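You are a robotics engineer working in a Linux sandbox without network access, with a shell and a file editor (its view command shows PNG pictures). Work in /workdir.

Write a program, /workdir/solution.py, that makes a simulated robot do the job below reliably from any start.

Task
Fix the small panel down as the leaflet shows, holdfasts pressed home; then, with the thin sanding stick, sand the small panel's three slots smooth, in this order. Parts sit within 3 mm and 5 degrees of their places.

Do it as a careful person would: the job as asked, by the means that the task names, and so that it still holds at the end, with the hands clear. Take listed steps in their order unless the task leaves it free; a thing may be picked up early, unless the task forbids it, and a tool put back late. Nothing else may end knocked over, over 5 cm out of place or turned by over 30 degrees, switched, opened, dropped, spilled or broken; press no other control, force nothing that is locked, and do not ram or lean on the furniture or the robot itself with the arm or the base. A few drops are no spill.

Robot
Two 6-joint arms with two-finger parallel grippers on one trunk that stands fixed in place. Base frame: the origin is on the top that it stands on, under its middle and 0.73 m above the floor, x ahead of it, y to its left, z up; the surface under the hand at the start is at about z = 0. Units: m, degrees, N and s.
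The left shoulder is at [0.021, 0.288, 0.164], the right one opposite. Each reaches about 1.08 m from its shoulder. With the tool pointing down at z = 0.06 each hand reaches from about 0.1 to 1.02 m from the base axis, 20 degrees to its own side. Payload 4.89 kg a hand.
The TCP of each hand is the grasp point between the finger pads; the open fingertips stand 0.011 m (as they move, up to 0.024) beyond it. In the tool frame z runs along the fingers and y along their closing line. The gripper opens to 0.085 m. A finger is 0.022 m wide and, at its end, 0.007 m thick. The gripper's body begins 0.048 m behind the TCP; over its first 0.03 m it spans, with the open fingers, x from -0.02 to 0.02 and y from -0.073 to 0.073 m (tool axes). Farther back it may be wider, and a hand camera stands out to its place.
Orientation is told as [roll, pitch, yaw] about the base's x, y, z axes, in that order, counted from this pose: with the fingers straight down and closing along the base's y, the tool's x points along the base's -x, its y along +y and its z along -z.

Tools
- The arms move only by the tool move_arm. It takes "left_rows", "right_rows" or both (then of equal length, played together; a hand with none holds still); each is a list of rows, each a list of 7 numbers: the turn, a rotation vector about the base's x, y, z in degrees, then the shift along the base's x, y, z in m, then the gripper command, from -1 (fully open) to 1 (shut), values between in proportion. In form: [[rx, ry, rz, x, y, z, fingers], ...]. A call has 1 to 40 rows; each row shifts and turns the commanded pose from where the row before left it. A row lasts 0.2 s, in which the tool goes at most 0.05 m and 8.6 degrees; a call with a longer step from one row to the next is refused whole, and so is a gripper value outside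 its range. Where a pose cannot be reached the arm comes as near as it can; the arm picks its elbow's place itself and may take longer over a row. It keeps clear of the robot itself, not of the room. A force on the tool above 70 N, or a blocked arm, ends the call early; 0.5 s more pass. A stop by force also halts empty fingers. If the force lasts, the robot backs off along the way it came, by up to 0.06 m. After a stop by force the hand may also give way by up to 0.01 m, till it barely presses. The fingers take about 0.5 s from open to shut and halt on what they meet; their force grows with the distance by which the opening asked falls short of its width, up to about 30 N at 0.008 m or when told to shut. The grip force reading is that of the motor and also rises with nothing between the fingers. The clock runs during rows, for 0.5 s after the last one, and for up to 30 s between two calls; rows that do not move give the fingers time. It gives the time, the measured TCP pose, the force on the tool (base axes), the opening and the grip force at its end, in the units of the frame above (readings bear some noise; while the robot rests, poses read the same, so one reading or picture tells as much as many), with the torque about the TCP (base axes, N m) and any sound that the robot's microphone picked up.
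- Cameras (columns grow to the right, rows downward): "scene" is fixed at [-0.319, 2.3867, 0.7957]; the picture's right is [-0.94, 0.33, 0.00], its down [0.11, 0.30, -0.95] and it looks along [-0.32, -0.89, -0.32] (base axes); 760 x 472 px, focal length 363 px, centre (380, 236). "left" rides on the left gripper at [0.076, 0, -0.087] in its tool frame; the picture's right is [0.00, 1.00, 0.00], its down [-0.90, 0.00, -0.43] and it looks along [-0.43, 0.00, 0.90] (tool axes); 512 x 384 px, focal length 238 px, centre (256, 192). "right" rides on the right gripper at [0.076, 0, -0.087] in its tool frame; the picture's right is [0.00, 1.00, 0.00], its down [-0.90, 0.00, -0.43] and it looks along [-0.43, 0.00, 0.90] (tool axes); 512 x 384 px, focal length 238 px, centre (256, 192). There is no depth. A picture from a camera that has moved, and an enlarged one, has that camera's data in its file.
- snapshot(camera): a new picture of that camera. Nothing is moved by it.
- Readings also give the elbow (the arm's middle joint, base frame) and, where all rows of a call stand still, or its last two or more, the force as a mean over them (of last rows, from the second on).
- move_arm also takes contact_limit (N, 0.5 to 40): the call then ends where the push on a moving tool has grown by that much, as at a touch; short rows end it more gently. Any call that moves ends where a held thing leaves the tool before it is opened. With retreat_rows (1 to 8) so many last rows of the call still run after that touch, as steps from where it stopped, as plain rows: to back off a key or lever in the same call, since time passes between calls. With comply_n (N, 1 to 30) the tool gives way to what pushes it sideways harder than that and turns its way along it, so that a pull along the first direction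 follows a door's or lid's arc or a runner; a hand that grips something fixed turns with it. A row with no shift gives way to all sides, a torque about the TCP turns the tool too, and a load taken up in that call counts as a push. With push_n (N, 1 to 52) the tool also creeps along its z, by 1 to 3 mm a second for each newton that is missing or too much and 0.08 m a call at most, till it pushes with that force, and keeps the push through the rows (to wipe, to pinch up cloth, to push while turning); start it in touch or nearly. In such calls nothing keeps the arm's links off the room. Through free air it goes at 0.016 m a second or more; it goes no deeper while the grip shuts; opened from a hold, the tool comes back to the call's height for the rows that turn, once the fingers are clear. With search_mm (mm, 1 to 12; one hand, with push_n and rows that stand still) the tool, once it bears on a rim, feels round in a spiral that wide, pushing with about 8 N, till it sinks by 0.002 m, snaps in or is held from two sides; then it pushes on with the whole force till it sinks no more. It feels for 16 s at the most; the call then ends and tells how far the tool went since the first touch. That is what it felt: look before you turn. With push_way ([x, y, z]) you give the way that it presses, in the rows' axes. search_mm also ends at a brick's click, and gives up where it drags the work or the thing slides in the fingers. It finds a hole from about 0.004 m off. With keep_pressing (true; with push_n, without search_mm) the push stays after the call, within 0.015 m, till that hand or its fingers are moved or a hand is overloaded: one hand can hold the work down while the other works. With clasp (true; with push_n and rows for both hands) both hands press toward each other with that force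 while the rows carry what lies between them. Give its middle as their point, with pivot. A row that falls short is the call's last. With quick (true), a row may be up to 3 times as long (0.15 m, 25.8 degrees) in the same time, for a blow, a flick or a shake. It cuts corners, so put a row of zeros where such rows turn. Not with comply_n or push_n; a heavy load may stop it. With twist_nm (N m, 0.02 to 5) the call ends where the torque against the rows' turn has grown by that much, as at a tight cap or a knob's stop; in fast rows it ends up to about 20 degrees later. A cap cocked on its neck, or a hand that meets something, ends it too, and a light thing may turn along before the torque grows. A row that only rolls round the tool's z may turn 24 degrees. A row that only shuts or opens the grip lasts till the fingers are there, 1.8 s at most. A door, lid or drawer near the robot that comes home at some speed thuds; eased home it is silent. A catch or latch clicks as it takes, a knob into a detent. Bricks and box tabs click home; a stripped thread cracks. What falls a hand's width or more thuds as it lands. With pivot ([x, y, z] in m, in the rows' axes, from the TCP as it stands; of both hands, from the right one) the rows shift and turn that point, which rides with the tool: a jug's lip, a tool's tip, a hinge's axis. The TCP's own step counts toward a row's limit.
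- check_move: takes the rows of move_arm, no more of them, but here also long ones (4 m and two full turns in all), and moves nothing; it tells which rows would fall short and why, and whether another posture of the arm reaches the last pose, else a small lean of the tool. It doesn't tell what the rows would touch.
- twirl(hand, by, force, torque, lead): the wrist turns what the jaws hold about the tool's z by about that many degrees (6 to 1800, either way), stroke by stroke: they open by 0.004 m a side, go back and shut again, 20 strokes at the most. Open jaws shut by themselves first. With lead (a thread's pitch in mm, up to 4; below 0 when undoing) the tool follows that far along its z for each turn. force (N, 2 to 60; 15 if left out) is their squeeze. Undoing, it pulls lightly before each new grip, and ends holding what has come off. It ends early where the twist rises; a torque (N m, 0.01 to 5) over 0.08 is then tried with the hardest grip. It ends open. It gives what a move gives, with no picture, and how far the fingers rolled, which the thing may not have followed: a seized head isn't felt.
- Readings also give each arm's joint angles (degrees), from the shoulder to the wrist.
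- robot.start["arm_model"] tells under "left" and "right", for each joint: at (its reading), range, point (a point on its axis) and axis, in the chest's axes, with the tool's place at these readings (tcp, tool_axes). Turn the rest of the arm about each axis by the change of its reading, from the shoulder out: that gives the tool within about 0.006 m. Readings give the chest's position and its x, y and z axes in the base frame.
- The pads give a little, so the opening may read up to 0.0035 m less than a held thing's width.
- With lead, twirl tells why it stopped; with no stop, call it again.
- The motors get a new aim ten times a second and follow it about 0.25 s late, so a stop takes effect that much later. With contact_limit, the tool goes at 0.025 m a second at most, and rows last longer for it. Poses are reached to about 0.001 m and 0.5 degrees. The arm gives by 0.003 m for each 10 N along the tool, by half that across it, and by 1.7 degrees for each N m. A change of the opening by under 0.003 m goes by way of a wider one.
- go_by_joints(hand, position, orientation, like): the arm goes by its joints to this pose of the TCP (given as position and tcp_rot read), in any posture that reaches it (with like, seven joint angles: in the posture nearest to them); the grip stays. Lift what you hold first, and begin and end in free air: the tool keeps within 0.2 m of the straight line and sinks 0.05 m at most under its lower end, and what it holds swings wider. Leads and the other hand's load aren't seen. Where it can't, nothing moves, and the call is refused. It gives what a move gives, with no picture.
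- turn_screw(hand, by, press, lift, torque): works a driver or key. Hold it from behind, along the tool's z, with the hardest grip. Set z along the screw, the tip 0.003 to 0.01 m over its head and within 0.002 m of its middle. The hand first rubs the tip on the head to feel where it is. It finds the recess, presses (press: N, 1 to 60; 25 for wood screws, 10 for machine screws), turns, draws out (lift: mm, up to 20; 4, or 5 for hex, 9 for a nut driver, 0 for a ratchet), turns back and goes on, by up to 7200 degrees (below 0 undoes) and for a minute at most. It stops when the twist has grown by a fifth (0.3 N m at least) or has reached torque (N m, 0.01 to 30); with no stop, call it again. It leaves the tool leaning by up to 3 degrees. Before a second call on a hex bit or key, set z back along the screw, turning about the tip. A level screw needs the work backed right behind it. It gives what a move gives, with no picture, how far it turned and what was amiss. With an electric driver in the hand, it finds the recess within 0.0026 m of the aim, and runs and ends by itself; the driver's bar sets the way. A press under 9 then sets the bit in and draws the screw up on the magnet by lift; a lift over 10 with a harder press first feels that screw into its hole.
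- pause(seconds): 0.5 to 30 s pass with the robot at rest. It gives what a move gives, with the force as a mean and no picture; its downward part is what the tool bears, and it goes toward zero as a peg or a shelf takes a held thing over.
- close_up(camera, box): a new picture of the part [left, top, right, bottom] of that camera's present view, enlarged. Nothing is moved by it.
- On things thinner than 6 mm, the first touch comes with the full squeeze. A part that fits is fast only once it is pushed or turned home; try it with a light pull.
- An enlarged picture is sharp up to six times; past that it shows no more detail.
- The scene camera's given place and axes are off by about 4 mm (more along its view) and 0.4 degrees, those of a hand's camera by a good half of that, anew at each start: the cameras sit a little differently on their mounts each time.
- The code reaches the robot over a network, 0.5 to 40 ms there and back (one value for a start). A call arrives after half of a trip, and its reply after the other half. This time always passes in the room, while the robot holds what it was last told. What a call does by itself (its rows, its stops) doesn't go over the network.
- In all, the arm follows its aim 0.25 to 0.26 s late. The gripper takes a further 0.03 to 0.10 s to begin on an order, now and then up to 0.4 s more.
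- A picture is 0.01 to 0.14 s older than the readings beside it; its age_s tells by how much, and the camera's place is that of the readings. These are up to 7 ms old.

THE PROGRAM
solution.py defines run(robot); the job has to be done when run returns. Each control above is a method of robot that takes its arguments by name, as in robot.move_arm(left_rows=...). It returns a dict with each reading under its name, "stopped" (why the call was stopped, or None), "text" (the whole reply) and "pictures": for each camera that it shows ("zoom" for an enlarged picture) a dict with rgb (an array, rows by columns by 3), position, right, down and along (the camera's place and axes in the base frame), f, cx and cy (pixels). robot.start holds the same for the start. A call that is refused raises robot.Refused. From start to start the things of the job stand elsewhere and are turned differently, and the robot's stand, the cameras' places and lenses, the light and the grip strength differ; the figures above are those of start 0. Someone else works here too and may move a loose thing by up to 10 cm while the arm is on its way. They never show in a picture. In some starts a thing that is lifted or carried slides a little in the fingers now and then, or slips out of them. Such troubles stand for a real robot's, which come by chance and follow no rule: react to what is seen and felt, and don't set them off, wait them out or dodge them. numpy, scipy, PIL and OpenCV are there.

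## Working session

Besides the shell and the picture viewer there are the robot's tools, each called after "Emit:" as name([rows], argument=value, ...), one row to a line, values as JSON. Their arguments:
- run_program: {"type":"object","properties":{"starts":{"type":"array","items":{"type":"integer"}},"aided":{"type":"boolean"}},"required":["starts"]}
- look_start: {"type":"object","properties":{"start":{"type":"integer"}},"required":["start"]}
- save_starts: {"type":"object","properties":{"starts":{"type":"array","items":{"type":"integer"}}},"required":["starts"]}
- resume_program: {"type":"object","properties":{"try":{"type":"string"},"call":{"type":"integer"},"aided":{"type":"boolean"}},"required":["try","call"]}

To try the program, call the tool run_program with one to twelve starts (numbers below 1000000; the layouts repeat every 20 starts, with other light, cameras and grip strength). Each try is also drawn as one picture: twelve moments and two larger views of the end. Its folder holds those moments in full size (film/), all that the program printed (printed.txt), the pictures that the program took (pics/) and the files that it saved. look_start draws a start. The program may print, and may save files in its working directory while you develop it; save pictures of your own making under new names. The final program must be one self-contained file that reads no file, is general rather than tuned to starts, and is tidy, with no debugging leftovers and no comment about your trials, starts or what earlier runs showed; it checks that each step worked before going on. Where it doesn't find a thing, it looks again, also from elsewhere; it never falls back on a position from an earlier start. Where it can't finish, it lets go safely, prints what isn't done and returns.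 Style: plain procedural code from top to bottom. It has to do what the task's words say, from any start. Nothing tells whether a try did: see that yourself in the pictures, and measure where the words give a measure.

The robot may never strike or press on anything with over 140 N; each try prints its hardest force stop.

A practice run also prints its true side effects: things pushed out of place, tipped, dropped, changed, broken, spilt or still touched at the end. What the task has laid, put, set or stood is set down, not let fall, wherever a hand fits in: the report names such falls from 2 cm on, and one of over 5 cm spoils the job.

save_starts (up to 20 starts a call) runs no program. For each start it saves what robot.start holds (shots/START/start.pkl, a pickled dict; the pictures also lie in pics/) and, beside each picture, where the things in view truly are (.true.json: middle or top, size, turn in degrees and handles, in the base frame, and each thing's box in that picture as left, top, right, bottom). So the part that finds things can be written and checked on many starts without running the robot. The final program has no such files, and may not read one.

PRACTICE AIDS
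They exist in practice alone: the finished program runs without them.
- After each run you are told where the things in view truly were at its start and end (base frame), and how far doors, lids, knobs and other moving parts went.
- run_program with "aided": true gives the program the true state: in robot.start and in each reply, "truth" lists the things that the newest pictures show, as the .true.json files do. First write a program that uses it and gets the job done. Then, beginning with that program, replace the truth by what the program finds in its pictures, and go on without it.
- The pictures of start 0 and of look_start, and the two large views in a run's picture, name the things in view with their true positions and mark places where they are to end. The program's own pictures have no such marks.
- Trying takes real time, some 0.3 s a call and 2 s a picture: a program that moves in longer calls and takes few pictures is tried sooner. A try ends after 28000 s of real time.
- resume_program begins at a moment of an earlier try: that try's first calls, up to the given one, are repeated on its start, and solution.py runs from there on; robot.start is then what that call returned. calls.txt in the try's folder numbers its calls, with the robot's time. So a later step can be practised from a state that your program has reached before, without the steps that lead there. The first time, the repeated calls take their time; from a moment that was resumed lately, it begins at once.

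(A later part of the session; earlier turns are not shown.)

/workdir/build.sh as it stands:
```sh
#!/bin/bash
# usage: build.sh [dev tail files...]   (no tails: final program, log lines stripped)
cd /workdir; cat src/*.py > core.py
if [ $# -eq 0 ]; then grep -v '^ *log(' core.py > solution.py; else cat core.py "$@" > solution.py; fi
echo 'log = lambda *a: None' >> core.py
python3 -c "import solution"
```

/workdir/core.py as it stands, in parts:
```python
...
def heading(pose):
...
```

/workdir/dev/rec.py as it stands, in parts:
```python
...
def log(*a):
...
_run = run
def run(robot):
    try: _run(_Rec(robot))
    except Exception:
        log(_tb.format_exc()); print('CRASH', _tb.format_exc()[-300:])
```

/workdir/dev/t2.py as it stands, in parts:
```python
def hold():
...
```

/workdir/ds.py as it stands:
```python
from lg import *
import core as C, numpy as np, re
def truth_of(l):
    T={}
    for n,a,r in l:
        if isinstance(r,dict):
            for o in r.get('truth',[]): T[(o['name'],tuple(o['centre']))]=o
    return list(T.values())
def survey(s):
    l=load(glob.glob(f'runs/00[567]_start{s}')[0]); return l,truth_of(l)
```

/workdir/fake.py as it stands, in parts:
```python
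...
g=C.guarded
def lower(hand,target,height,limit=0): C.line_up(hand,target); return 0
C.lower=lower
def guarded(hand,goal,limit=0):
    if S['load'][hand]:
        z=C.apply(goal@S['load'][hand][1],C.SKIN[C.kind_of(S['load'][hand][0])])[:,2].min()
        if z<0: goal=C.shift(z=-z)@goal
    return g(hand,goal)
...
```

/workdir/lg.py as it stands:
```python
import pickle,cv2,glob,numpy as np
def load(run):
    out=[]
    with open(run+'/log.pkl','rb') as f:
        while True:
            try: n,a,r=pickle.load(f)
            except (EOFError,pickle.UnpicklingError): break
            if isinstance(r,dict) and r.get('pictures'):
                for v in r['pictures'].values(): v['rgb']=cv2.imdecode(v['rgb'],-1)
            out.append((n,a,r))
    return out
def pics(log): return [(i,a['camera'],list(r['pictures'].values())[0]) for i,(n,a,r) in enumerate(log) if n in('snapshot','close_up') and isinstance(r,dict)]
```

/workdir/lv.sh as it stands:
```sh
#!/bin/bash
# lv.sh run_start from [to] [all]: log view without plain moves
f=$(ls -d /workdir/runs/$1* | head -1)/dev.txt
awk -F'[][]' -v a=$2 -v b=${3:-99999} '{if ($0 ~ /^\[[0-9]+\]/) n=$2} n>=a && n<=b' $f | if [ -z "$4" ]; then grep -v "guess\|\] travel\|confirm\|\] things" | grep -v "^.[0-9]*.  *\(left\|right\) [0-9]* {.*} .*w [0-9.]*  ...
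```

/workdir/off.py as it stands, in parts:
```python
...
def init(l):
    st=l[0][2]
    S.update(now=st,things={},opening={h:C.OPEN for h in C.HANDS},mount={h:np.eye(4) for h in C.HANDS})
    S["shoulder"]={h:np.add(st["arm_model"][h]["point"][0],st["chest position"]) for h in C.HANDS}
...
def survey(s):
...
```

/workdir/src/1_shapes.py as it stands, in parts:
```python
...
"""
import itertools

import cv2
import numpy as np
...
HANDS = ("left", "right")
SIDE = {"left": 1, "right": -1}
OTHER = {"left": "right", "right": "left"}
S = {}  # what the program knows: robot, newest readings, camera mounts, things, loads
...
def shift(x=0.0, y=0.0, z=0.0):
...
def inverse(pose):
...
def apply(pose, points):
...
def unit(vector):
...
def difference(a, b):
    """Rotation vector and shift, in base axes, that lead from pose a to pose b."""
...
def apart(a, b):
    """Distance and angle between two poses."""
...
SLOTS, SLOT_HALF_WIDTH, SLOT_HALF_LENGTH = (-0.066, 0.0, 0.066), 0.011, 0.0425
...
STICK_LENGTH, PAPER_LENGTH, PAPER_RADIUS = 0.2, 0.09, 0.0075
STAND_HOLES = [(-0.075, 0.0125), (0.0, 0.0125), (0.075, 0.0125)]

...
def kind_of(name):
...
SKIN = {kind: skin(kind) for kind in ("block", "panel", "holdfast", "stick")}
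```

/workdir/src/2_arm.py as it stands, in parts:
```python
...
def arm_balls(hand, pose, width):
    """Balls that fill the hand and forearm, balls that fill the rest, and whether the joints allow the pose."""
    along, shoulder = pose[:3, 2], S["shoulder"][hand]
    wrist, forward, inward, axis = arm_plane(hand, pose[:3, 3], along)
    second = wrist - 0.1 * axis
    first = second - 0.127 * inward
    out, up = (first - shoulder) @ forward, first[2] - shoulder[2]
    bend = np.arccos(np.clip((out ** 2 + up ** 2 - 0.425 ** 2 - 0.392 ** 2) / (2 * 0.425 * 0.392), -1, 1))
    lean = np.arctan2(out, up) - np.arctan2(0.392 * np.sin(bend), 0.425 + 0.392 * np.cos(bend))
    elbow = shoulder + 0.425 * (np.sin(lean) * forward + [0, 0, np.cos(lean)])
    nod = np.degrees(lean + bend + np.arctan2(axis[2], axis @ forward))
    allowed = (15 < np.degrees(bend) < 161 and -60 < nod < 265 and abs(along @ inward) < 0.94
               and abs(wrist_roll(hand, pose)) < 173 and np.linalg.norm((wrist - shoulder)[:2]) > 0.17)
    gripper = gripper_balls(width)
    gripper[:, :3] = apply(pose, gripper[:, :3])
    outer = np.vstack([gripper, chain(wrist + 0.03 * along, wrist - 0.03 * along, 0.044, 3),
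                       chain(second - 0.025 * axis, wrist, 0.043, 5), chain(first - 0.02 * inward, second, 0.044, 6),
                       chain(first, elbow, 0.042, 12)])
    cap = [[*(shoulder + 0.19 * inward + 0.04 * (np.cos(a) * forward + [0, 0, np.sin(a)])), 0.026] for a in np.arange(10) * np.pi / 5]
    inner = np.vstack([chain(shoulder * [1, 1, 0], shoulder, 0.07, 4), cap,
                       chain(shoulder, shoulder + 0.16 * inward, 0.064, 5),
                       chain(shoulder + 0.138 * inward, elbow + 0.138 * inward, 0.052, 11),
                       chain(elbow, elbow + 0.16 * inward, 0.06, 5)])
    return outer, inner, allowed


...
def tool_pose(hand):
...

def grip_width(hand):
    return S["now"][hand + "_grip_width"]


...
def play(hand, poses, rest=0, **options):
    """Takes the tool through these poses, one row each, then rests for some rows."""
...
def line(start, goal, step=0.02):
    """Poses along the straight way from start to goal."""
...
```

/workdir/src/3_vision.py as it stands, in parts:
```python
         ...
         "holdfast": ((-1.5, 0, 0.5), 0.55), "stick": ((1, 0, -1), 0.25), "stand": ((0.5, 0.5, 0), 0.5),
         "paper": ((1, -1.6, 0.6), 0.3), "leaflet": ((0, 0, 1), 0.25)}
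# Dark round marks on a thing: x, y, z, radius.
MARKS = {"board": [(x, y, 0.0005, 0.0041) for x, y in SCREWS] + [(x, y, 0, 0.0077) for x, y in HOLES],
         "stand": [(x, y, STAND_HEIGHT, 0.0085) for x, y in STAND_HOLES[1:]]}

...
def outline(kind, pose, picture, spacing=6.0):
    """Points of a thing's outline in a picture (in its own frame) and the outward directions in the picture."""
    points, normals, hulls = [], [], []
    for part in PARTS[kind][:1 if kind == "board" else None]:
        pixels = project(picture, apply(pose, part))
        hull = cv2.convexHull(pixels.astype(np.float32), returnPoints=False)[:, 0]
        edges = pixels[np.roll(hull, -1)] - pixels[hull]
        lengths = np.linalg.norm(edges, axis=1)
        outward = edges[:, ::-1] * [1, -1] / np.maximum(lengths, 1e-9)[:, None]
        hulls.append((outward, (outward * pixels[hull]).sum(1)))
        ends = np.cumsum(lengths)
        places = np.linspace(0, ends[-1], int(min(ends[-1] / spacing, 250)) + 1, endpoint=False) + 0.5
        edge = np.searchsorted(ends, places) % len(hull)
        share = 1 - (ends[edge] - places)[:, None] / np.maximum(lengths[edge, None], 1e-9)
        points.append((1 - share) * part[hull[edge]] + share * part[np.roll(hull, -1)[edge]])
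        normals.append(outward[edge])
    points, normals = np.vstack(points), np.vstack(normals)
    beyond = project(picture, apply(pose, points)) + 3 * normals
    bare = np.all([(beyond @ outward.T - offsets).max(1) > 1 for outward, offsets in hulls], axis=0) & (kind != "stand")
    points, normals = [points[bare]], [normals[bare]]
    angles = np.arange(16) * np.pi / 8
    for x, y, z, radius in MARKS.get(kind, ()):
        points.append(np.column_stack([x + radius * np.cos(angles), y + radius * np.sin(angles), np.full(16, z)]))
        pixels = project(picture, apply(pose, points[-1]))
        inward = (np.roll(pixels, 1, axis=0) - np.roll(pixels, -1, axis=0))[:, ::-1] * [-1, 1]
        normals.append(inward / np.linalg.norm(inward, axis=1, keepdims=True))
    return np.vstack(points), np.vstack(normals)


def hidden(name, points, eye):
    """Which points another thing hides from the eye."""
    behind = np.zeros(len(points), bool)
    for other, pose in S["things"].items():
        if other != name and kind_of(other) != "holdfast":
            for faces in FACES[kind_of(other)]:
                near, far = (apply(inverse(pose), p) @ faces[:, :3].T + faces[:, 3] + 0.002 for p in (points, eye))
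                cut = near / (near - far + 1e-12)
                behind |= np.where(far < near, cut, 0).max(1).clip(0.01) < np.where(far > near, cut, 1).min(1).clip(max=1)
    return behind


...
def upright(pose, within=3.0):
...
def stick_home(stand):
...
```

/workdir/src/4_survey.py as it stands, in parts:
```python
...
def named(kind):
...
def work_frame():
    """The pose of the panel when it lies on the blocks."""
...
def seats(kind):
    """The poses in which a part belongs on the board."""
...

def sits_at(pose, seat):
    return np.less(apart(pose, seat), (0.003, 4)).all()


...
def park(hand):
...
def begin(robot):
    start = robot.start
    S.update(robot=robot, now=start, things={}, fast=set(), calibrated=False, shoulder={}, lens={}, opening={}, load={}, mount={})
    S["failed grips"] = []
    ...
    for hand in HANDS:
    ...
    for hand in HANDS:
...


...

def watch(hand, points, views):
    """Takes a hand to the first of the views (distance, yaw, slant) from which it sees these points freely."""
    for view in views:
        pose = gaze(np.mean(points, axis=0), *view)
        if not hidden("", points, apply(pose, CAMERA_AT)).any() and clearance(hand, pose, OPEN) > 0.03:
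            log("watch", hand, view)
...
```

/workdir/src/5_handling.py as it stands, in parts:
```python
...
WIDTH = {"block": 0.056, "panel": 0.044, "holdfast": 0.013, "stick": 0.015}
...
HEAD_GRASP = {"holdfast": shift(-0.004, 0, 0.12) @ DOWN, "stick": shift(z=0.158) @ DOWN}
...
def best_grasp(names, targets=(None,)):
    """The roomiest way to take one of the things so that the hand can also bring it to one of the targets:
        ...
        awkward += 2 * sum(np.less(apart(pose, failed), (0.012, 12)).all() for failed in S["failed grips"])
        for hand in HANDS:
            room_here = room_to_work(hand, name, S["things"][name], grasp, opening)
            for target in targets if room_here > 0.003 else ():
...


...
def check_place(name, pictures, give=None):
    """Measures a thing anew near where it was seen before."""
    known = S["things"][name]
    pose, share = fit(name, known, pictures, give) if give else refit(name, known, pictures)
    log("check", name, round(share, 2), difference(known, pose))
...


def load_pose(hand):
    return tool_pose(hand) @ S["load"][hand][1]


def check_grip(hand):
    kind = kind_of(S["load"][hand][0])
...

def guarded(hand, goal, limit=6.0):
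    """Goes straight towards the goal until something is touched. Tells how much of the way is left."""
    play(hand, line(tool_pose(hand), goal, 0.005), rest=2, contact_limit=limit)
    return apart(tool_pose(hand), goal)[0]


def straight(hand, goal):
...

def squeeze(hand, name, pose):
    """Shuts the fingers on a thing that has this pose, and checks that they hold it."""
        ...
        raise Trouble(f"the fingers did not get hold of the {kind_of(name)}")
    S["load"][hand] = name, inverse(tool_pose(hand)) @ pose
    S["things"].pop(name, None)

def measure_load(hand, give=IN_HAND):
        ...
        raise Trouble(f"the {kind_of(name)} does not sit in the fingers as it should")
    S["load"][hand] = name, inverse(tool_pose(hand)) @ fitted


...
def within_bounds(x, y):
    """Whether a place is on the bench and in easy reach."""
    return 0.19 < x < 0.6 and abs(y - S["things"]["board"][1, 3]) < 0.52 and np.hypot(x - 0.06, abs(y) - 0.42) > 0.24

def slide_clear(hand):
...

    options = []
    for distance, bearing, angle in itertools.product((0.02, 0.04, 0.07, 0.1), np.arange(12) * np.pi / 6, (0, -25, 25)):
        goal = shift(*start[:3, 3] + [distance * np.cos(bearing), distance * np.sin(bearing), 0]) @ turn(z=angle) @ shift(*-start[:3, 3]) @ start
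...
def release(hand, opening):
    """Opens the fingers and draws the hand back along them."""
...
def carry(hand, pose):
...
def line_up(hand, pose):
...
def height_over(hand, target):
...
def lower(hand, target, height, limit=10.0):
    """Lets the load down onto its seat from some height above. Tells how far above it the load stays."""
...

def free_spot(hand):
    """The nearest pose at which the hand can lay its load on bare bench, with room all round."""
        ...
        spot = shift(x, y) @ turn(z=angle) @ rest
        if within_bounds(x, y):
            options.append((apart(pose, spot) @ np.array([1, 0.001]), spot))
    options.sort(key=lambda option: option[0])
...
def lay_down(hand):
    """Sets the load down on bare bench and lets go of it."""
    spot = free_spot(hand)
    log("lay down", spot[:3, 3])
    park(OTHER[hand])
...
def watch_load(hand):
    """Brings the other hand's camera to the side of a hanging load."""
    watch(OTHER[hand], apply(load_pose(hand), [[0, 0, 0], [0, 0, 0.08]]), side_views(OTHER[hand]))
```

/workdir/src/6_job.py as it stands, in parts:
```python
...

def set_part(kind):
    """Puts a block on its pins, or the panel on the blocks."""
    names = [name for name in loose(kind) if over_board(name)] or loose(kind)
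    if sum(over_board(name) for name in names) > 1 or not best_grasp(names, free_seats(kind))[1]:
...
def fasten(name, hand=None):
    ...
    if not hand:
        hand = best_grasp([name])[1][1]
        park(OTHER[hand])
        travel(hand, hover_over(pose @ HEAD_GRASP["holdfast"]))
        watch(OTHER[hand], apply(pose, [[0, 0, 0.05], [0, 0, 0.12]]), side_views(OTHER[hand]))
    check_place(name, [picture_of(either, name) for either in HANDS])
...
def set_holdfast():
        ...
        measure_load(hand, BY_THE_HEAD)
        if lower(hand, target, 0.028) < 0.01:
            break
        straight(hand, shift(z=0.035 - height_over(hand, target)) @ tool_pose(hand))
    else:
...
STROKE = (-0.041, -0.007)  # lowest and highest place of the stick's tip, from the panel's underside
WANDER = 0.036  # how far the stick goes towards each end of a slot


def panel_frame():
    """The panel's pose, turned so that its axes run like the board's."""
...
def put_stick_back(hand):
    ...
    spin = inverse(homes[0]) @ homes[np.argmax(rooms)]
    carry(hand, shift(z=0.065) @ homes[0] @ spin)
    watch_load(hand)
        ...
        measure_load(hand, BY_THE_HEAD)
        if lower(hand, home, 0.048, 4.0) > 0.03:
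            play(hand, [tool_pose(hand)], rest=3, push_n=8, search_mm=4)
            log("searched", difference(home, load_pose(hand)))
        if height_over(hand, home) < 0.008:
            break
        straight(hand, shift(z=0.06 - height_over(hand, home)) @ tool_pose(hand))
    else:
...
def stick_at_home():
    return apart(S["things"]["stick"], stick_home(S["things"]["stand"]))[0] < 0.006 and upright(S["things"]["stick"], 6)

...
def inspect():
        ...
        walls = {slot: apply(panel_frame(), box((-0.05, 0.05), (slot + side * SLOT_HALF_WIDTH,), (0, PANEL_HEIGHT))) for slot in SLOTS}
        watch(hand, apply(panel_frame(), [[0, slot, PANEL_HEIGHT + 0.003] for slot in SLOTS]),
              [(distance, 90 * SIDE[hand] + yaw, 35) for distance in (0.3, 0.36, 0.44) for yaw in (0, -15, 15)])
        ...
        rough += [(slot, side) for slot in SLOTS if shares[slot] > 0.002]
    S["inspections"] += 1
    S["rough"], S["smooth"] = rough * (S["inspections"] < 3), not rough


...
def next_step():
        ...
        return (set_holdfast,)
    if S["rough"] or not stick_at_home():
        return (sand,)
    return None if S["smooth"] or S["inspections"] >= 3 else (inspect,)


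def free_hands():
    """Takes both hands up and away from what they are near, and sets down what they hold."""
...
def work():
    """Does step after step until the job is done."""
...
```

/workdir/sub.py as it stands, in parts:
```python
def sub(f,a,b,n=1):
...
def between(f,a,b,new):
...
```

```bash
cd /workdir && cp -r src src_old2 && cat > e1.py <<'E'
from sub import *
sub('src/1_shapes.py','[(-0.075, 0.0125), (0.0, 0.0125), (0.075, 0.0125)]','[(-0.075, 0.012), (0.0, 0.012), (0.07, 0.012)]')
sub('src/1_shapes.py','15 < np.degrees(bend) < 161','15 < np.degrees(bend) < 157')
sub('src/3_vision.py','"paper": ((1, -1.6, 0.6), 0.3)','"paper": ((1, -1.6, 0.6), 0.22)')
sub('src/3_vision.py','for x, y in STAND_HOLES[1:]]}','for x, y in STAND_HOLES]}')
sub('src/3_vision.py','''    for x, y, z, radius in MARKS.get(kind, ()):
''','''    filled = kind == "stand" and not S["stick taken"]  # the stick stands in the first hole
    for x, y, z, radius in MARKS.get(kind, ())[filled:]:
''')
sub('src/3_vision.py','''    for other, pose in S["things"].items():
        if other != name and kind_of(other) != "holdfast":
''','''    loads = [(S["load"][hand][0], load_pose(hand)) for hand in HANDS if S["load"][hand]]
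    for other, pose in [*S["things"].items(), *loads]:
        if other != name and kind_of(other) != "holdfast":
''')
sub('src/5_handling.py','''def load_pose(hand):
    return tool_pose(hand) @ S["load"][hand][1]


''','')
sub('src/2_arm.py','''def grip_width(hand):''','''def load_pose(hand):
    return tool_pose(hand) @ S["load"][hand][1]


def grip_width(hand):''')
sub('src/4_survey.py','''def watch(hand, points, views):
    """Takes a hand to the first of the views (distance, yaw, slant) from which it sees these points freely."""''','''def watch(hand, name, points, views):
    """Takes a hand to the first of the views (distance, yaw, slant) from which it sees these points of a thing freely."""''')
sub('src/4_survey.py','hidden("", points','hidden(name, points')
sub('src/5_handling.py','watch(OTHER[hand], apply(load_pose(hand)','watch(OTHER[hand], S["load"][hand][0], apply(load_pose(hand)')
sub('src/6_job.py','watch(OTHER[hand], apply(pose,','watch(OTHER[hand], name, apply(pose,')
sub('src/6_job.py','watch(hand, apply(panel_frame()','watch(hand, "panel", apply(panel_frame()')
# guarded step
sub('src/5_handling.py','''def guarded(hand, goal, limit=6.0):''','''def guarded(hand, goal, limit=6.0, step=0.005):''')
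sub('src/5_handling.py','line(tool_pose(hand), goal, 0.005), rest=2','line(tool_pose(hand), goal, step), rest=2')
# snap
sub('src/5_handling.py','''def squeeze(hand, name, pose):''','''def hold(hand, name, pose):
    """Notes that a hand holds a thing of this pose. The pads set a thin thing's axis midway between them,
    and the stick's flat sides along them."""
    held = inverse(tool_pose(hand)) @ pose
    if kind_of(name) in HEAD_GRASP:
        along = unit(held[:3, 2] * [1, 0, 1])
        sides = [s * way for s in (-1, 1) for way in (np.array([0, 1, 0]), np.cross([0, 1, 0], along))]
        across = max(sides, key=held[:3, 0].dot) if name == "stick" else unit(np.cross(held[:3, 1], along))
        held[:3] = np.column_stack([across, np.cross(along, across), along, held[:3, 3] * [1, 0, 1]])
    S["load"][hand] = name, held


def squeeze(hand, name, pose):''')
sub('src/5_handling.py','''    S["load"][hand] = name, inverse(tool_pose(hand)) @ pose
    S["things"].pop''','''    hold(hand, name, pose)
    S["things"].pop''')
sub('src/5_handling.py','''    S["load"][hand] = name, inverse(tool_pose(hand)) @ fitted
''','''    hold(hand, name, fitted)
''')
# probing
sub('src/5_handling.py','''def free_spot(hand):''','''def let_into_hole(hand, target, height):
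    """Lets a hanging load down into its hole from some height above its seat, and tells whether it went in.
    If its tip meets the rim, the hand feels for the hole at places further and further round about."""
    if lower(hand, target, height, 4.0) < 0.01:
        return True
    rim = height_over(hand, target)
    for k in range(1, 32):
        straight(hand, shift(z=rim + 0.004 - height_over(hand, target)) @ tool_pose(hand))
        radius, angle = 0.0006 * np.sqrt(k), 2.4 * k
        line_up(hand, shift(radius * np.cos(angle), radius * np.sin(angle), rim + 0.003) @ target)
        guarded(hand, shift(z=-0.008) @ tool_pose(hand), 4.0, 0.001)
        check_grip(hand)
        log("probed", k, difference(target, load_pose(hand))[1])
        if height_over(hand, target) < rim - 0.003:
            guarded(hand, shift(z=-height_over(hand, target) - 0.004) @ tool_pose(hand), 8.0, 0.003)
            log("lowered", difference(target, load_pose(hand)))
            break
    return height_over(hand, target) < 0.01


def free_spot(hand):''')
sub('src/6_job.py','''        if lower(hand, target, 0.028) < 0.01:
            break
        straight(hand, shift(z=0.035''','''        if let_into_hole(hand, target, 0.028):
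            break
        straight(hand, shift(z=0.035''')
sub('src/6_job.py','''        if lower(hand, home, 0.048, 4.0) > 0.03:
            play(hand, [tool_pose(hand)], rest=3, push_n=8, search_mm=4)
            log("searched", difference(home, load_pose(hand)))
        if height_over(hand, home) < 0.008:
            break
        straight(hand, shift(z=0.06 -''','''        if let_into_hole(hand, home, 0.048):
            break
        straight(hand, shift(z=0.075 -''')
sub('src/6_job.py','carry(hand, shift(z=0.065) @ homes[0] @ spin)','carry(hand, shift(z=0.075) @ homes[0] @ spin)')
# future parts
sub('src/4_survey.py','''def sits_at(pose, seat):''','''def parts_to_be():
    """All parts as they will sit on the board."""
    return {f"{kind} to be {k}": seat for kind in ("block", "panel", "holdfast") for k, seat in enumerate(seats(kind))}


def as_if(things, function, *arguments):
    """What a function would give if these were the things on the bench."""
    known, S["things"] = S["things"], things
    try:
        return function(*arguments)
    finally:
        S["things"] = known


def sits_at(pose, seat):''')
between('src/6_job.py','    known = S["things"]\n    S["things"] = {other','\n\ndef set_part','''    staying = {other: pose for other, pose in S["things"].items() if other in (name, "stick") or kind_of(other) not in WIDTH}
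    later = as_if(staying | parts_to_be(), best_grasp, [name])[0]
    return name not in S["laid down"] and later < 0.004 and best_grasp([name])[0] > max(later + 0.004, least)
''')
sub('src/5_handling.py','''    spot = free_spot(hand)
''','''    spot = as_if(S["things"] | parts_to_be(), free_spot, hand)
    S["laid down"].add(S["load"][hand][0])
''')
sub('src/5_handling.py','abs(y) - 0.42) > 0.24','abs(y) - 0.42) > 0.29')
sub('src/5_handling.py','''        if within_bounds(x, y):
            options.append((apart(pose, spot)''','''        if within_bounds(*apply(spot, middle)[:2]):
            options.append((apart(pose, spot)''')
sub('src/5_handling.py','''    options = []
    for x, y, angle, rest in''','''    options, middle = [], SKIN[kind].mean(0)
    for x, y, angle, rest in''')
between('src/4_survey.py','    S.update(robot=robot','    for hand in HANDS:\n        raw','''    S.update({"robot": robot, "now": start, "shoulder": {}, "lens": {}, "mount": {}, "opening": {}, "load": {},
              "things": {}, "calibrated": False, "failed grips": [], "laid down": set(), "fast": set(),
              "stick taken": False, "rough": list(itertools.product(SLOTS, (-1, 1))), "inspected": False, "inspections": 0})
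''')
# end
sub('src/6_job.py','''    S["inspections"] += 1
    S["rough"], S["smooth"] = rough * (S["inspections"] < 3), not rough
''','''    S["rough"], S["inspected"] = rough, not rough
    S["inspections"] += 1
''')
sub('src/6_job.py','''    if S["rough"] or not stick_at_home():
        return (sand,)
    return None if S["smooth"] or S["inspections"] >= 3 else (inspect,)
''','''    if S["inspections"] == MOST_INSPECTIONS:
        return None
    if S["rough"] or not stick_at_home():
        return (sand,)
    return None if S["inspected"] else (inspect,)
''')
sub('src/6_job.py','''WANDER = 0.036  # how far the stick goes towards each end of a slot
''','''WANDER = 0.036  # how far the stick goes towards each end of a slot
MOST_INSPECTIONS = 3
''')
sub('src/6_job.py','''        hand = best_grasp([name])[1][1]
''','''        hand = max(HANDS, key=lambda either: SIDE[either] * (inverse(work_frame()) @ pose)[1, 3])
''')
between('src/6_job.py','def run(robot):',None,'''def give_up():
    """Leaves both hands empty and clear, as far as they can get."""
    for hand in HANDS:
        with suppress(Trouble):
            free_hands()
        with suppress(Trouble):
            if S["load"][hand]:
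                guarded(hand, shift(z=-0.4) @ tool_pose(hand))
                release(hand, grip_width(hand) + 0.016)
            park(hand)


def not_done():
    """The parts of the job that are not done, in words."""
    parts = {"putting the blocks on their pins": sum(map(in_place, named("block"))) == 2,
             "laying the panel on the blocks": any(map(in_place, named("panel"))),
             "pressing both holdfasts home": len(S["fast"]) == 2,
             "sanding the slots smooth": S["inspected"],
             "putting the stick back": not S["stick taken"] or stick_at_home()}
    return [words for words, done in parts.items() if not done]


def run(robot):
    begin(robot)
    for _ in range(15):
        try:
            free_hands()
            survey()
            work()
            for hand in HANDS:
                park(hand)
            break
        except Trouble as why:
            print(f"Trying again, because {why}.")
            log("TROUBLE", why)
    else:
        give_up()
    if not_done():
        print("Not done: " + ", ".join(not_done()) + ".")
    else:
        print("The panel is fixed down, its slots are smooth and the stick is back in its stand.")
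''')
sub('src/6_job.py','''    return apart(S["things"]["stick"], stick_home(S["things"]["stand"]))[0] < 0.006 and upright(S["things"]["stick"], 6)''','''    stick, stand = (S["things"].get(name) for name in ("stick", "stand"))
    return stick is not None and stand is not None and apart(stick, stick_home(stand))[0] < 0.006 and upright(stick, 6)''')
sub('src/1_shapes.py','import itertools\n','import itertools\nfrom contextlib import suppress\n')
E
python3 e1.py && python3 --version && ./build.sh dev/keep.py dev/rec.py && sed -i 's/^def lower(hand,target,height,limit=0)/def lower(hand,target,height,limit=0)/; s/^def guarded(hand,goal,limit=0):/def guarded(hand,goal,limit=0,step=0):/' fake.py && sed -i "s/S.update(now=st,things={},/S.update({'stick taken':False,'load':{h:None for h in C.HANDS}},now=st,things={},/" off.py && (python3 fake.py 0 1 2 3 4 5 6 7 8 9 > o1.txt & python3 fake.py 10 11 12 13 14 15 16 17 18 19 > o2.txt; wait; cat o1.txt o2.txt)
```

```text
Traceback (most recent call last):
  File "/workdir/e1.py", line 3, in <module>
    sub('src/1_shapes.py','15 < np.degrees(bend) < 161','15 < np.degrees(bend) < 157')
    ~~~^^^^^^^^^^^^^^^^^^^^^^^^^^^^^^^^^^^^^^^^^^^^^^^^^^^^^^^^^^^^^^^^^^^^^^^^^^^^^^^
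  File "/workdir/sub.py", line 2, in sub
    f='/workdir/'+f; s=open(f).read(); assert a in s,(f,a); open(f,'w').write(s.replace(a,b) if n==0 else s.replace(a,b,n))
                                              ^^^^^^
AssertionError: ('/workdir/src/1_shapes.py', '15 < np.degrees(bend) < 161')
```

```bash
cd /workdir && cp src_old2/*.py src/ && sed -i "s#sub('src/1_shapes.py','15 < np#sub('src/2_arm.py','15 < np#" e1.py && python3 e1.py && python3 --version && ./build.sh dev/keep.py dev/rec.py && sed -i 's/^def guarded(hand,goal,limit=0):/def guarded(hand,goal,limit=0,step=0):/' fake.py && sed -i "s/S.update(now=st,things={},/S.update({'stick taken':False,'load':{h:None for h in C.HANDS}},now=st,things={},/" off.py && (python3 fake.py 0 1 2 3 4 5 6 7 8 9 > o1.txt & python3 fake.py 10 11 12 13 14 15 16 17 18 19 > o2.txt; wait; cat o1.txt o2.txt)
```

```text
Python 3.13.15
0 |part r0/18 |part r0/19 |part l14/15 |hold r0/19 M8 P19 |hold l0/1 M10 m15 P19 |sand r0/19 |insp OK 25s
1 |part r0/14 |part r0/19 |part l15/15 |hold l1/18 M10 P19 |hold r29/11 M10 P19 |sand r0/19 |insp OK 20s
2 |part r0/19 |part r29/13 |part l15/15 |hold r30/11 M10 P19 |hold r15/-6 M8 P19 |sand r0/19 |insp OK 32s
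3 |part r0/19 |part r29/6 |part l15/15 |hold r0/19 M8 P19 |hold r9/15 M8 P19 |sand r0/18 |insp OK 8s
4 |move r0/10 LAY DOWN |part r14/12 |part r15/16 |part l0/17 |hold r0/19 M8 P19 |hold r1/19 M8 P19 |sand r0/18 |insp OK 17s
5 |part r0/19 |part r58/6 LAY DOWN |part r0/13 |part l0/19 |hold r0/3 M8 P19 |hold r1/1 M8 P19 |sand r0/19 |insp OK 70s
6 |part r14/17 |part r15/14 |part l0/19 |hold r0/15 M8 m15 P19 |hold r14/14 LAY DOWN r0/19 M8 P19 |sand r0/19 |insp OK 15s
7 |move r0/8 LAY DOWN |part l0/19 |part r14/17 |part l0/19 |hold r0/18 M8 P19 |hold r0/18 M8 P19 |sand r0/18 |insp OK 15s
8 |move r3/6 LAY DOWN |part l0/19 |part r30/8 |part l0/10 |hold r0/19 M8 P19 |hold r28/-14 SLIDE r1/18 m15 M8 P19 |sand r0/18 |insp OK 60s
9 |part r0/19 |part r14/17 |part l15/15 |hold r0/18 M8 P19 |hold r0/3 M8 P19 |sand r0/19 |insp OK 18s
10 |part r0/19 |part r15/17 |part l0/19 |hold r0/18 M8 P19 |hold r0/18 M8 P19 |sand r0/19 |insp OK 9s
11 |part r0/19 |part r0/19 |move r9/-6 LAY DOWN |part l0/18 |hold r0/14 M10 P19 |hold r12/11 M8 P19 |sand r0/19 |insp OK 34s
12 |part r0/18 |move r56/-4 LAY DOWN |part l0/19 |hold r0/19 M8 P19 |hold r0/18 M8 P19 |sand r0/18 |insp OK 23s
13 |part r0/14 |part r14/17 |part l0/18 |hold r0/19 M8 P19 |hold r0/18 M8 P19 |sand r0/19 |insp OK 11s
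14 |part r15/10 |part r0/19 |part l0/13 |hold r15/10 M8 P19 |hold r1/-4 M8 P19 |sand r0/19 |insp OK 47s
15 |part r0/19 |part r57/-4 |move l0/10 LAY DOWN |part l0/19 |hold r0/19 M8 P19 |hold r0/19 M8 P19 |sand r0/18 |insp OK 17s
16 |part r0/17 |part r15/11 |part l0/19 |hold r0/19 M8 P19 |hold l0/18 M13 P19 |sand r0/19 |insp w75 OK 14s
17 |part r0/19 |part r15/17 |part l0/19 |hold l0/18 M13 P19 |hold r0/16 M10 P19 |sand r0/19 |insp OK 12s
18 |part r0/19 |part r14/17 |part l0/19 |hold r0/19 M8 P19 |hold r14/-6 M8 P19 |sand r0/18 |insp OK 30s
19 |part r0/19 |part r57/6 |part l0/18 |hold r0/18 M8 P19 |hold l0/10 M8 P19 |sand r0/19 |insp OK 17s
```

```bash
cd /workdir && python3 -c "
from off import *
t=pickle.load(open('v/things12.pkl','rb'))[0]
for n,p in t.items(): print(n,p[:3,3],C.heading(p))
P,T=survey(12)
for o in T: print(o['name'],o['centre'],o['yaw'])
"
```

```text
board [ 0.3362 -0.003   0.025 ] 0.00899598833425633
leaflet [0.6318 0.1059 0.    ] 4.270698930102222
stand [ 0.5373 -0.2958 -0.    ] -102.82823850183503
stick [ 0.5659 -0.2298  0.0084] -12.497274845340996
panel [0.3266 0.3249 0.    ] 58.962519537895005
block [ 0.3684 -0.3219  0.    ] 100.06682522348038
holdfast [ 0.2025 -0.4811  0.0064] 176.25302291713402
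holdfast 2 [ 0.3307 -0.4856  0.0079] 109.86466714112065
bearer block [0.086, -0.132, 0.032] -122.0
bearer block [0.367, -0.322, 0.032] -170.0
small panel [0.326, 0.324, 0.01] -31.0
holdfast [0.228, -0.42, 0.009] -3.0
holdfast [0.396, -0.486, 0.009] -70.0
thin sanding stick [0.564, -0.23, 0.108] 52.0
leaflet [0.631, 0.106, 0.133] -86.0
tool stand [0.536, -0.3, 0.025] -103.0
leaflet [0.644, -0.825, 0.133] -90.0
```

Emit:
run_program(starts=[3,5,6,7,8,9,10,11,12,13,14,15], aided=true)

```text
start 3: the program ran to its end; ended at 781 s after 583 calls; force stops 0; side effects: none; picture: runs/018_start3/film.png
truly, at the start (base frame, m): bearer block middle [0.222, -0.11, 0.032], turned -84.0 degrees; bearer block middle [0.117, -0.264, 0.032], turned 104.0 degrees; small panel middle [0.296, 0.461, 0.01], turned -38.0 degrees; holdfast middle [0.531, -0.392, 0.009], turned 88.0 degrees; thin sanding stick middle [0.511, -0.108, 0.108], turned 56.0 degrees; leaflet middle [0.654, 0.162, 0.133], turned -85.0 degrees; leaflet middle [0.644, -0.725, 0.133], turned -90.0 degrees; tool stand middle [0.487, -0.18, 0.025], turned -99.0 degrees
truly, at the end (base frame, m): bearer block middle [0.315, 0.206, 0.057], turned 90.0 degrees; bearer block middle [0.315, -0.012, 0.057], turned -90.0 degrees; small panel middle [0.316, 0.097, 0.085], turned -90.0 degrees; holdfast middle [0.531, -0.392, 0.009], turned 88.0 degrees; holdfast middle [0.38, -0.03, 0.034], turned -68.0 degrees; thin sanding stick middle [0.511, -0.108, 0.108], turned 58.0 degrees
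Trying again, because the left hand did not get through: stopped in row 1 (right hand): the held thing left the tool; the commanded pose is now the measured one.
Trying again, because the left hand did not get through: stopped in row 11 (left hand): the held thing left the tool; the commanded pose is now the measured one.
Trying again, because there is no way to grip the holdfast.
Trying again, because there is no way to grip the holdfast.
Trying again, because there is no way to grip the holdfast.
Trying again, because there is no way to grip the holdfast.
Trying again, because there is no way to grip the holdfast.
Trying again, because there is no way to grip the holdfast.
Trying again, because there is no way to grip the holdfast.
Trying again, because there is no way to grip the holdfast.
Trying again, because there is no way to grip the holdfast.
Trying again, because there is no way to grip the holdfast.
Trying again, because there is no way to grip the holdfast.
Trying again, because there is no way to grip the holdfast.
Trying again, because there is no way to grip the holdfast.
Not done: pressing both holdfasts home, sanding the slots smooth.

start 5: the program ran to its end; ended at 928 s after 474 calls; force stops 0; side effects: none; picture: runs/018_start5/film.png
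truly, at the start (base frame, m): bearer block middle [0.281, -0.125, 0.032], turned -92.0 degrees; bearer block middle [0.173, -0.287, 0.032], turned 54.0 degrees; small panel middle [0.439, 0.471, 0.01], turned 83.0 degrees; holdfast middle [0.507, 0.069, 0.009], turned 164.0 degrees; holdfast middle [0.568, -0.309, 0.009], turned 6.0 degrees; thin sanding stick middle [0.458, -0.148, 0.108], turned 65.0 degrees; leaflet middle [0.63, 0.058, 0.133], turned -86.0 degrees; tool stand middle [0.446, -0.224, 0.025], turned -90.0 degrees
truly, at the end (base frame, m): bearer block middle [0.315, 0.206, 0.057], turned 90.0 degrees; bearer block middle [0.315, -0.012, 0.057], turned -90.0 degrees; small panel middle [0.315, 0.098, 0.085], turned -90.0 degrees; holdfast middle [0.394, -0.003, 0.067], turned -89.0 degrees; holdfast middle [0.394, 0.196, 0.067], turned -90.0 degrees; thin sanding stick middle [0.457, -0.148, 0.108], turned -53.0 degrees
Trying again, because the fingers touched something on their way to the block.
The panel is fixed down, its slots are smooth and the stick is back in its stand.

start 6: the program ran to its end; ended at 765 s after 431 calls; force stops 0; side effects: none; picture: runs/018_start6/film.png
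truly, at the start (base frame, m): bearer block middle [0.14, -0.205, 0.032], turned -124.0 degrees; bearer block middle [0.268, -0.431, 0.032], turned -60.0 degrees; small panel middle [0.384, 0.376, 0.01], turned 110.0 degrees; holdfast middle [0.627, -0.196, 0.009], turned -167.0 degrees; holdfast middle [0.388, -0.436, 0.009], turned 130.0 degrees; thin sanding stick middle [0.467, -0.233, 0.108], turned -94.0 degrees; leaflet middle [0.652, 0.122, 0.133], turned -94.0 degrees; tool stand middle [0.455, -0.308, 0.025], turned -90.0 degrees; leaflet middle [0.644, -0.825, 0.133], turned -90.0 degrees
truly, at the end (base frame, m): bearer block middle [0.315, -0.112, 0.057], turned -90.0 degrees; bearer block middle [0.315, 0.106, 0.057], turned 90.0 degrees; small panel middle [0.316, -0.002, 0.085], turned 90.0 degrees; holdfast middle [0.394, 0.096, 0.067], turned -90.0 degrees; holdfast middle [0.394, -0.102, 0.067], turned -91.0 degrees; thin sanding stick middle [0.467, -0.233, 0.108], turned -147.0 degrees; tool stand middle [0.455, -0.308, 0.025], turned -90.0 degrees
The panel is fixed down, its slots are smooth and the stick is back in its stand.

start 7: the program ran to its end; ended at 788 s after 436 calls; force stops 0; side effects: none; picture: runs/018_start7/film.png
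truly, at the start (base frame, m): bearer block middle [0.29, -0.38, 0.032], turned 80.0 degrees; small panel middle [0.333, 0.469, 0.01], turned -47.0 degrees; holdfast middle [0.432, 0.083, 0.034], turned 120.0 degrees; holdfast middle [0.601, -0.209, 0.009], turned -10.0 degrees; thin sanding stick middle [0.453, -0.107, 0.108], turned 67.0 degrees; leaflet middle [0.675, 0.179, 0.133], turned -91.0 degrees; tool stand middle [0.444, -0.182, 0.025], turned -88.0 degrees
truly, at the end (base frame, m): bearer block middle [0.315, 0.206, 0.057], turned 90.0 degrees; bearer block middle [0.315, -0.012, 0.057], turned -90.0 degrees; small panel middle [0.316, 0.098, 0.085], turned -90.0 degrees; holdfast middle [0.394, 0.196, 0.067], turned -90.0 degrees; holdfast middle [0.394, -0.002, 0.067], turned -90.0 degrees; thin sanding stick middle [0.454, -0.107, 0.108], turned 56.0 degrees
The panel is fixed down, its slots are smooth and the stick is back in its stand.

start 8: the program ran to its end; ended at 1784 s after 1097 calls; force stops 0; side effects: none; picture: runs/018_start8/film.png
truly, at the start (base frame, m): bearer block middle [0.189, -0.087, 0.032], turned 35.0 degrees; small panel middle [0.293, 0.386, 0.01], turned -8.0 degrees; holdfast middle [0.577, -0.15, 0.009], turned 21.0 degrees; holdfast middle [0.4, -0.13, 0.009], turned 84.0 degrees; thin sanding stick middle [0.506, -0.178, 0.108], turned -9.0 degrees; leaflet middle [0.615, 0.236, 0.133], turned -87.0 degrees; tool stand middle [0.464, -0.241, 0.025], turned -115.0 degrees; leaflet middle [0.644, -0.725, 0.133], turned -90.0 degrees
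truly, at the end (base frame, m): bearer block middle [0.315, 0.206, 0.057], turned 90.0 degrees; bearer block middle [0.315, -0.012, 0.057], turned -90.0 degrees; small panel middle [0.316, 0.098, 0.085], turned -90.0 degrees; holdfast middle [0.394, -0.002, 0.067], turned -90.0 degrees; holdfast middle [0.394, 0.196, 0.067], turned -90.0 degrees; thin sanding stick middle [0.451, -0.172, 0.058], turned -173.0 degrees; tool stand middle [0.464, -0.241, 0.025], turned -115.0 degrees
Trying again, because the holdfast is not where it was.
Trying again, because the right hand did not get through: stopped in row 13 (right hand): the held thing left the tool; the commanded pose is now the measured one.
Trying again, because not found: stick.
Trying again, because not found: stick.
Trying again, because not found: stick.
Trying again, because not found: stick.
Trying again, because not found: stick.
Trying again, because not found: stick.
Trying again, because not found: stick.
Trying again, because not found: stick.
Trying again, because not found: stick.
Trying again, because not found: stick.
Trying again, because not found: stick.
Trying again, because not found: stick.
Trying again, because not found: stick.
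Not done: sanding the slots smooth, putting the stick back.

start 9: the program ran to its end; ended at 1213 s after 731 calls; force stops 0; side effects: none; picture: runs/018_start9/film.png
truly, at the start (base frame, m): bearer block middle [0.262, -0.27, 0.032], turned -88.0 degrees; bearer block middle [0.3, -0.457, 0.032], turned 114.0 degrees; small panel middle [0.261, 0.356, 0.01], turned 74.0 degrees; holdfast middle [0.576, -0.316, 0.009], turned -159.0 degrees; holdfast middle [0.464, -0.485, 0.009], turned -95.0 degrees; thin sanding stick middle [0.467, -0.233, 0.108], turned 65.0 degrees; leaflet middle [0.621, 0.034, 0.133], turned -99.0 degrees; tool stand middle [0.455, -0.308, 0.025], turned -90.0 degrees
truly, at the end (base frame, m): bearer block middle [0.315, 0.106, 0.057], turned 90.0 degrees; bearer block middle [0.315, -0.112, 0.057], turned -90.0 degrees; small panel middle [0.316, -0.002, 0.085], turned -90.0 degrees; holdfast middle [0.394, -0.102, 0.067], turned -90.0 degrees; holdfast middle [0.394, 0.096, 0.067], turned -90.0 degrees; thin sanding stick middle [0.467, -0.233, 0.108], turned -76.0 degrees; tool stand middle [0.455, -0.308, 0.025], turned -90.0 degrees
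Trying again, because the block has slipped out of the fingers.
Trying again, because the right hand did not get through: stopped in row 26 (right hand): the held thing left the tool; the commanded pose is now the measured one.
Trying again, because the right hand did not get through: stopped in row 10 (right hand): the held thing left the tool; the commanded pose is now the measured one.
Trying again, because the right hand did not get through: stopped in row 36 (right hand): the held thing left the tool; the commanded pose is now the measured one.
Trying again, because the holdfast is not where it was.
Trying again, because the right hand did not get through: stopped in row 7 (right hand): the held thing left the tool; the commanded pose is now the measured one.
Trying again, because the left hand did not get through: stopped in row 12 (left hand): the held thing left the tool; the commanded pose is now the measured one.
The panel is fixed down, its slots are smooth and the stick is back in its stand.

start 10: the program ran to its end; ended at 816 s after 457 calls; force stops 0; side effects: none; picture: runs/018_start10/film.png
truly, at the start (base frame, m): bearer block middle [0.219, -0.103, 0.032], turned -89.0 degrees; bearer block middle [0.261, -0.331, 0.032], turned 164.0 degrees; small panel middle [0.374, 0.492, 0.01], turned 71.0 degrees; holdfast middle [0.456, -0.41, 0.009], turned 158.0 degrees; holdfast middle [0.604, -0.216, 0.009], turned -134.0 degrees; thin sanding stick middle [0.454, -0.154, 0.108], turned 64.0 degrees; leaflet middle [0.663, 0.164, 0.133], turned -92.0 degrees; leaflet middle [0.644, -0.725, 0.133], turned -90.0 degrees; tool stand middle [0.441, -0.229, 0.025], turned -91.0 degrees
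truly, at the end (base frame, m): bearer block middle [0.315, 0.206, 0.057], turned 90.0 degrees; bearer block middle [0.315, -0.012, 0.057], turned -90.0 degrees; small panel middle [0.315, 0.098, 0.085], turned -90.0 degrees; holdfast middle [0.394, 0.196, 0.067], turned -90.0 degrees; holdfast middle [0.394, -0.002, 0.067], turned -90.0 degrees; thin sanding stick middle [0.454, -0.154, 0.108], turned -44.0 degrees
Trying again, because the fingers touched something on their way to the block.
The panel is fixed down, its slots are smooth and the stick is back in its stand.

start 11: the program ran to its end; ended at 1159 s after 706 calls; force stops 0; side effects: none; picture: runs/018_start11/film.png
truly, at the start (base frame, m): bearer block middle [0.312, -0.361, 0.032], turned -84.0 degrees; bearer block middle [0.356, -0.483, 0.032], turned -99.0 degrees; small panel middle [0.27, 0.248, 0.01], turned 173.0 degrees; holdfast middle [0.52, -0.128, 0.009], turned -38.0 degrees; holdfast middle [0.372, -0.309, 0.013], turned 95.0 degrees; thin sanding stick middle [0.517, -0.33, 0.108], turned 64.0 degrees; leaflet middle [0.675, -0.077, 0.133], turned -90.0 degrees; leaflet middle [0.644, -0.925, 0.133], turned -90.0 degrees
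truly, at the end (base frame, m): bearer block middle [0.315, -0.212, 0.057], turned -90.0 degrees; bearer block middle [0.315, 0.006, 0.057], turned 90.0 degrees; small panel middle [0.316, -0.102, 0.085], turned 90.0 degrees; holdfast middle [0.394, -0.202, 0.067], turned -90.0 degrees; holdfast middle [0.394, -0.004, 0.067], turned -90.0 degrees; thin sanding stick middle [0.517, -0.33, 0.108], turned -147.0 degrees; tool stand middle [0.504, -0.405, 0.025], turned -91.0 degrees; bobbin middle [0.437, 0.635, 0.01], turned -85.0 degrees; bobbin middle [0.348, 0.635, 0.01], turned -88.0 degrees; bobbin middle [0.259, 0.635, 0.01], turned -91.0 degrees
Trying again, because the holdfast is not where it was.
Trying again, because the holdfast is not between the fingers.
Trying again, because the holdfast is not where it was.
Trying again, because the holdfast is not where it was.
Trying again, because the holdfast is not between the fingers.
Trying again, because the holdfast is not where it was.
Trying again, because the holdfast is not between the fingers.
The panel is fixed down, its slots are smooth and the stick is back in its stand.

start 12: the program ran to its end; ended at 1201 s after 728 calls; force stops 0; side effects: none; picture: runs/018_start12/film.png
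truly, at the start (base frame, m): bearer block middle [0.086, -0.132, 0.032], turned -122.0 degrees; bearer block middle [0.367, -0.322, 0.032], turned -170.0 degrees; small panel middle [0.326, 0.324, 0.01], turned -31.0 degrees; holdfast middle [0.228, -0.42, 0.009], turned -3.0 degrees; holdfast middle [0.396, -0.486, 0.009], turned -70.0 degrees; thin sanding stick middle [0.564, -0.23, 0.108], turned 52.0 degrees; leaflet middle [0.631, 0.106, 0.133], turned -86.0 degrees; tool stand middle [0.536, -0.3, 0.025], turned -103.0 degrees; leaflet middle [0.644, -0.825, 0.133], turned -90.0 degrees
truly, at the end (base frame, m): bearer block middle [0.315, -0.112, 0.057], turned -90.0 degrees; bearer block middle [0.315, 0.106, 0.057], turned 90.0 degrees; small panel middle [0.316, -0.002, 0.085], turned -90.0 degrees; holdfast middle [0.394, -0.102, 0.067], turned -91.0 degrees; holdfast middle [0.394, 0.096, 0.067], turned -90.0 degrees; thin sanding stick middle [0.564, -0.23, 0.108], turned 21.0 degrees; tool stand middle [0.536, -0.3, 0.025], turned -103.0 degrees
Trying again, because the fingers touched something on their way to the holdfast.
Trying again, because the fingers touched something on their way to the holdfast.
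Trying again, because the fingers touched something on their way to the holdfast.
Trying again, because the left hand has no free way.
Trying again, because the left hand has no free way.
Trying again, because the fingers touched something on their way to the holdfast.
Trying again, because the fingers touched something on their way to the holdfast.
Trying again, because the fingers touched something on their way to the holdfast.
The panel is fixed down, its slots are smooth and the stick is back in its stand.

start 13: the program ran to its end; ended at 860 s after 489 calls; force stops 0; side effects: none; picture: runs/018_start13/film.png
truly, at the start (base frame, m): bearer block middle [0.269, -0.283, 0.032], turned -97.0 degrees; bearer block middle [0.293, -0.373, 0.032], turned -87.0 degrees; small panel middle [0.348, 0.268, 0.01], turned 10.0 degrees; holdfast middle [0.32, -0.51, 0.009], turned 89.0 degrees; holdfast middle [0.559, -0.386, 0.009], turned 152.0 degrees; thin sanding stick middle [0.476, -0.277, 0.108], turned 58.0 degrees; tool stand middle [0.455, -0.35, 0.025], turned -97.0 degrees; leaflet middle [0.652, -0.028, 0.133], turned -90.0 degrees
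truly, at the end (base frame, m): bearer block middle [0.315, -0.162, 0.057], turned -90.0 degrees; bearer block middle [0.315, 0.056, 0.057], turned 90.0 degrees; small panel middle [0.315, -0.052, 0.085], turned -90.0 degrees; holdfast middle [0.394, 0.046, 0.067], turned -91.0 degrees; holdfast middle [0.394, -0.151, 0.067], turned -93.0 degrees; thin sanding stick middle [0.475, -0.279, 0.108], turned 95.0 degrees; tool stand middle [0.455, -0.351, 0.025], turned -97.0 degrees
Trying again, because the block is not where it was.
Trying again, because the block is not where it was.
The panel is fixed down, its slots are smooth and the stick is back in its stand.

start 14: the program ran to its end; ended at 1058 s after 613 calls; force stops 0; side effects: none; picture: runs/018_start14/film.png
truly, at the start (base frame, m): bearer block middle [0.163, -0.148, 0.032], turned 83.0 degrees; bearer block middle [0.185, -0.249, 0.032], turned 75.0 degrees; small panel middle [0.313, 0.466, 0.01], turned 173.0 degrees; holdfast middle [0.563, -0.299, 0.009], turned 157.0 degrees; holdfast middle [0.501, -0.014, 0.009], turned -15.0 degrees; thin sanding stick middle [0.457, -0.18, 0.108], turned 56.0 degrees; tool stand middle [0.434, -0.252, 0.025], turned -99.0 degrees; leaflet middle [0.661, 0.194, 0.133], turned -91.0 degrees; leaflet middle [0.644, -0.725, 0.133], turned -90.0 degrees
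truly, at the end (base frame, m): bearer block middle [0.315, -0.012, 0.057], turned -90.0 degrees; bearer block middle [0.315, 0.206, 0.057], turned 90.0 degrees; small panel middle [0.316, 0.098, 0.085], turned 90.0 degrees; holdfast middle [0.394, 0.196, 0.067], turned -90.0 degrees; holdfast middle [0.394, -0.002, 0.067], turned -90.0 degrees; thin sanding stick middle [0.456, -0.179, 0.108], turned 8.0 degrees; tool stand middle [0.431, -0.251, 0.025], turned -101.0 degrees
Trying again, because the fingers touched something on their way to the panel.
Trying again, because the right hand did not get through: stopped in row 7 (right hand): the held thing left the tool; the commanded pose is now the measured one.
Trying again, because the right hand did not get through: stopped in row 9 (right hand): the held thing left the tool; the commanded pose is now the measured one.
Trying again, because the holdfast does not sit in its place.
The panel is fixed down, its slots are smooth and the stick is back in its stand.

start 15: the program ran to its end; ended at 809 s after 452 calls; force stops 0; side effects: none; picture: runs/018_start15/film.png
truly, at the start (base frame, m): bearer block middle [0.292, -0.15, 0.032], turned -60.0 degrees; small panel middle [0.345, 0.464, 0.01], turned 156.0 degrees; holdfast middle [0.453, 0.073, 0.034], turned 73.0 degrees; holdfast middle [0.459, -0.403, 0.009], turned 68.0 degrees; thin sanding stick middle [0.522, -0.129, 0.108], turned 56.0 degrees; leaflet middle [0.663, 0.14, 0.133], turned -94.0 degrees; tool stand middle [0.498, -0.201, 0.025], turned -99.0 degrees
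truly, at the end (base frame, m): bearer block middle [0.315, 0.206, 0.057], turned 90.0 degrees; bearer block middle [0.315, -0.012, 0.057], turned -90.0 degrees; small panel middle [0.316, 0.098, 0.085], turned 90.0 degrees; holdfast middle [0.394, -0.002, 0.067], turned -89.0 degrees; holdfast middle [0.394, 0.196, 0.067], turned -90.0 degrees; thin sanding stick middle [0.521, -0.129, 0.108], turned 100.0 degrees
The panel is fixed down, its slots are smooth and the stick is back in its stand.
```

```bash
cd /workdir; n=$(grep -n TROUBLE runs/018_start3/dev.txt | head -3 | cut -c1-60); echo "$n"; ./lv.sh 018_start3 130 260 | cut -c1-200 | head -70
```

```text
201:[155] TROUBLE the left hand did not get through: stopped
279:[226] TROUBLE the left hand did not get through: stopped
315:[253] TROUBLE there is no way to grip the holdfast
[133] check panel 0.84 [ 0.0012, -0.0007, 0.0065], [ 0.0007, -0.0002, 0. ]
[133] STEP 'set_holdfast', 
[133] grasp 'holdfast 2', 'right', [ 0.003 , 0.0034, -1. ], [0.0011, 0.019 , 0.072 ], 0.034 0.0188
[141] check holdfast 2 0.86 [-4.3901, -5.124 , -0.1257], [-0.0004, 0.0016, -0.0019]
[147] right 21 {'contact_limit': 4.0} [ 0.2977 -0.2441 0.0257] F [ 1. -0.4 1.2] w 0.0342 ["stopped in row 20 right hand: contact's line, as far along as the tool got"]
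[149] before closing 0.81
[151] meeting [ 0.35 -0.3304 0.0847] [0. 0.4226 0.9063] [-1. 0. -0.]
[155] left 29 {} [0.3976 0.4793 0.3996] F [1.1 0.4 0.4] w 0.0852 ['stopped in row 1 right hand: the held thing left the tool']
[155] TROUBLE the left hand did not get through: stopped in row 1 right hand: the held thing left the tool
[184] STEP 'set_holdfast', 
[184] grasp 'holdfast 2', 'right', [ 0.001 , 0.0016, -1. ], [-0.0005, 0.019 , 0.072 ], 0.034 0.0187
[190] check holdfast 2 0.87 [-1.1267, -1.3884, -0.0451], [-0.0002, 0.0017, -0.0006]
[196] right 21 {'contact_limit': 4.0} [ 0.3122 -0.2203 0.0238] F [0.3 0.7 0.4] w 0.0335 ["stopped in row 21 right hand: contact's line, as far along as the tool got"]
[198] before closing 0.78
[200] meeting [ 0.35 -0.2304 0.0847] [0. 0.4226 0.9063] [-1. 0. -0.]
[206] in hand holdfast 2 0.93 [-0.0993, -0.2191, -1.9859], [-0.0009, -0.0001, 0. ]
[222] in hand holdfast 2 0.94 [ 0.9285, -0.074 , -0.1732], [-0.0002, 0.0011, -0.0015]
[226] left 32 {} [ 0.3709 -0.0718 0.2504] F [-0.5 0.5 0. ] w 0.0 ['heard: thud', 'stopped in row 11 left hand: the held thing left the tool']
[226] TROUBLE the left hand did not get through: stopped in row 11 left hand: the held thing left the tool
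[253] STEP 'set_holdfast', 
[253] grasp None -1.0
[253] TROUBLE there is no way to grip the holdfast
```

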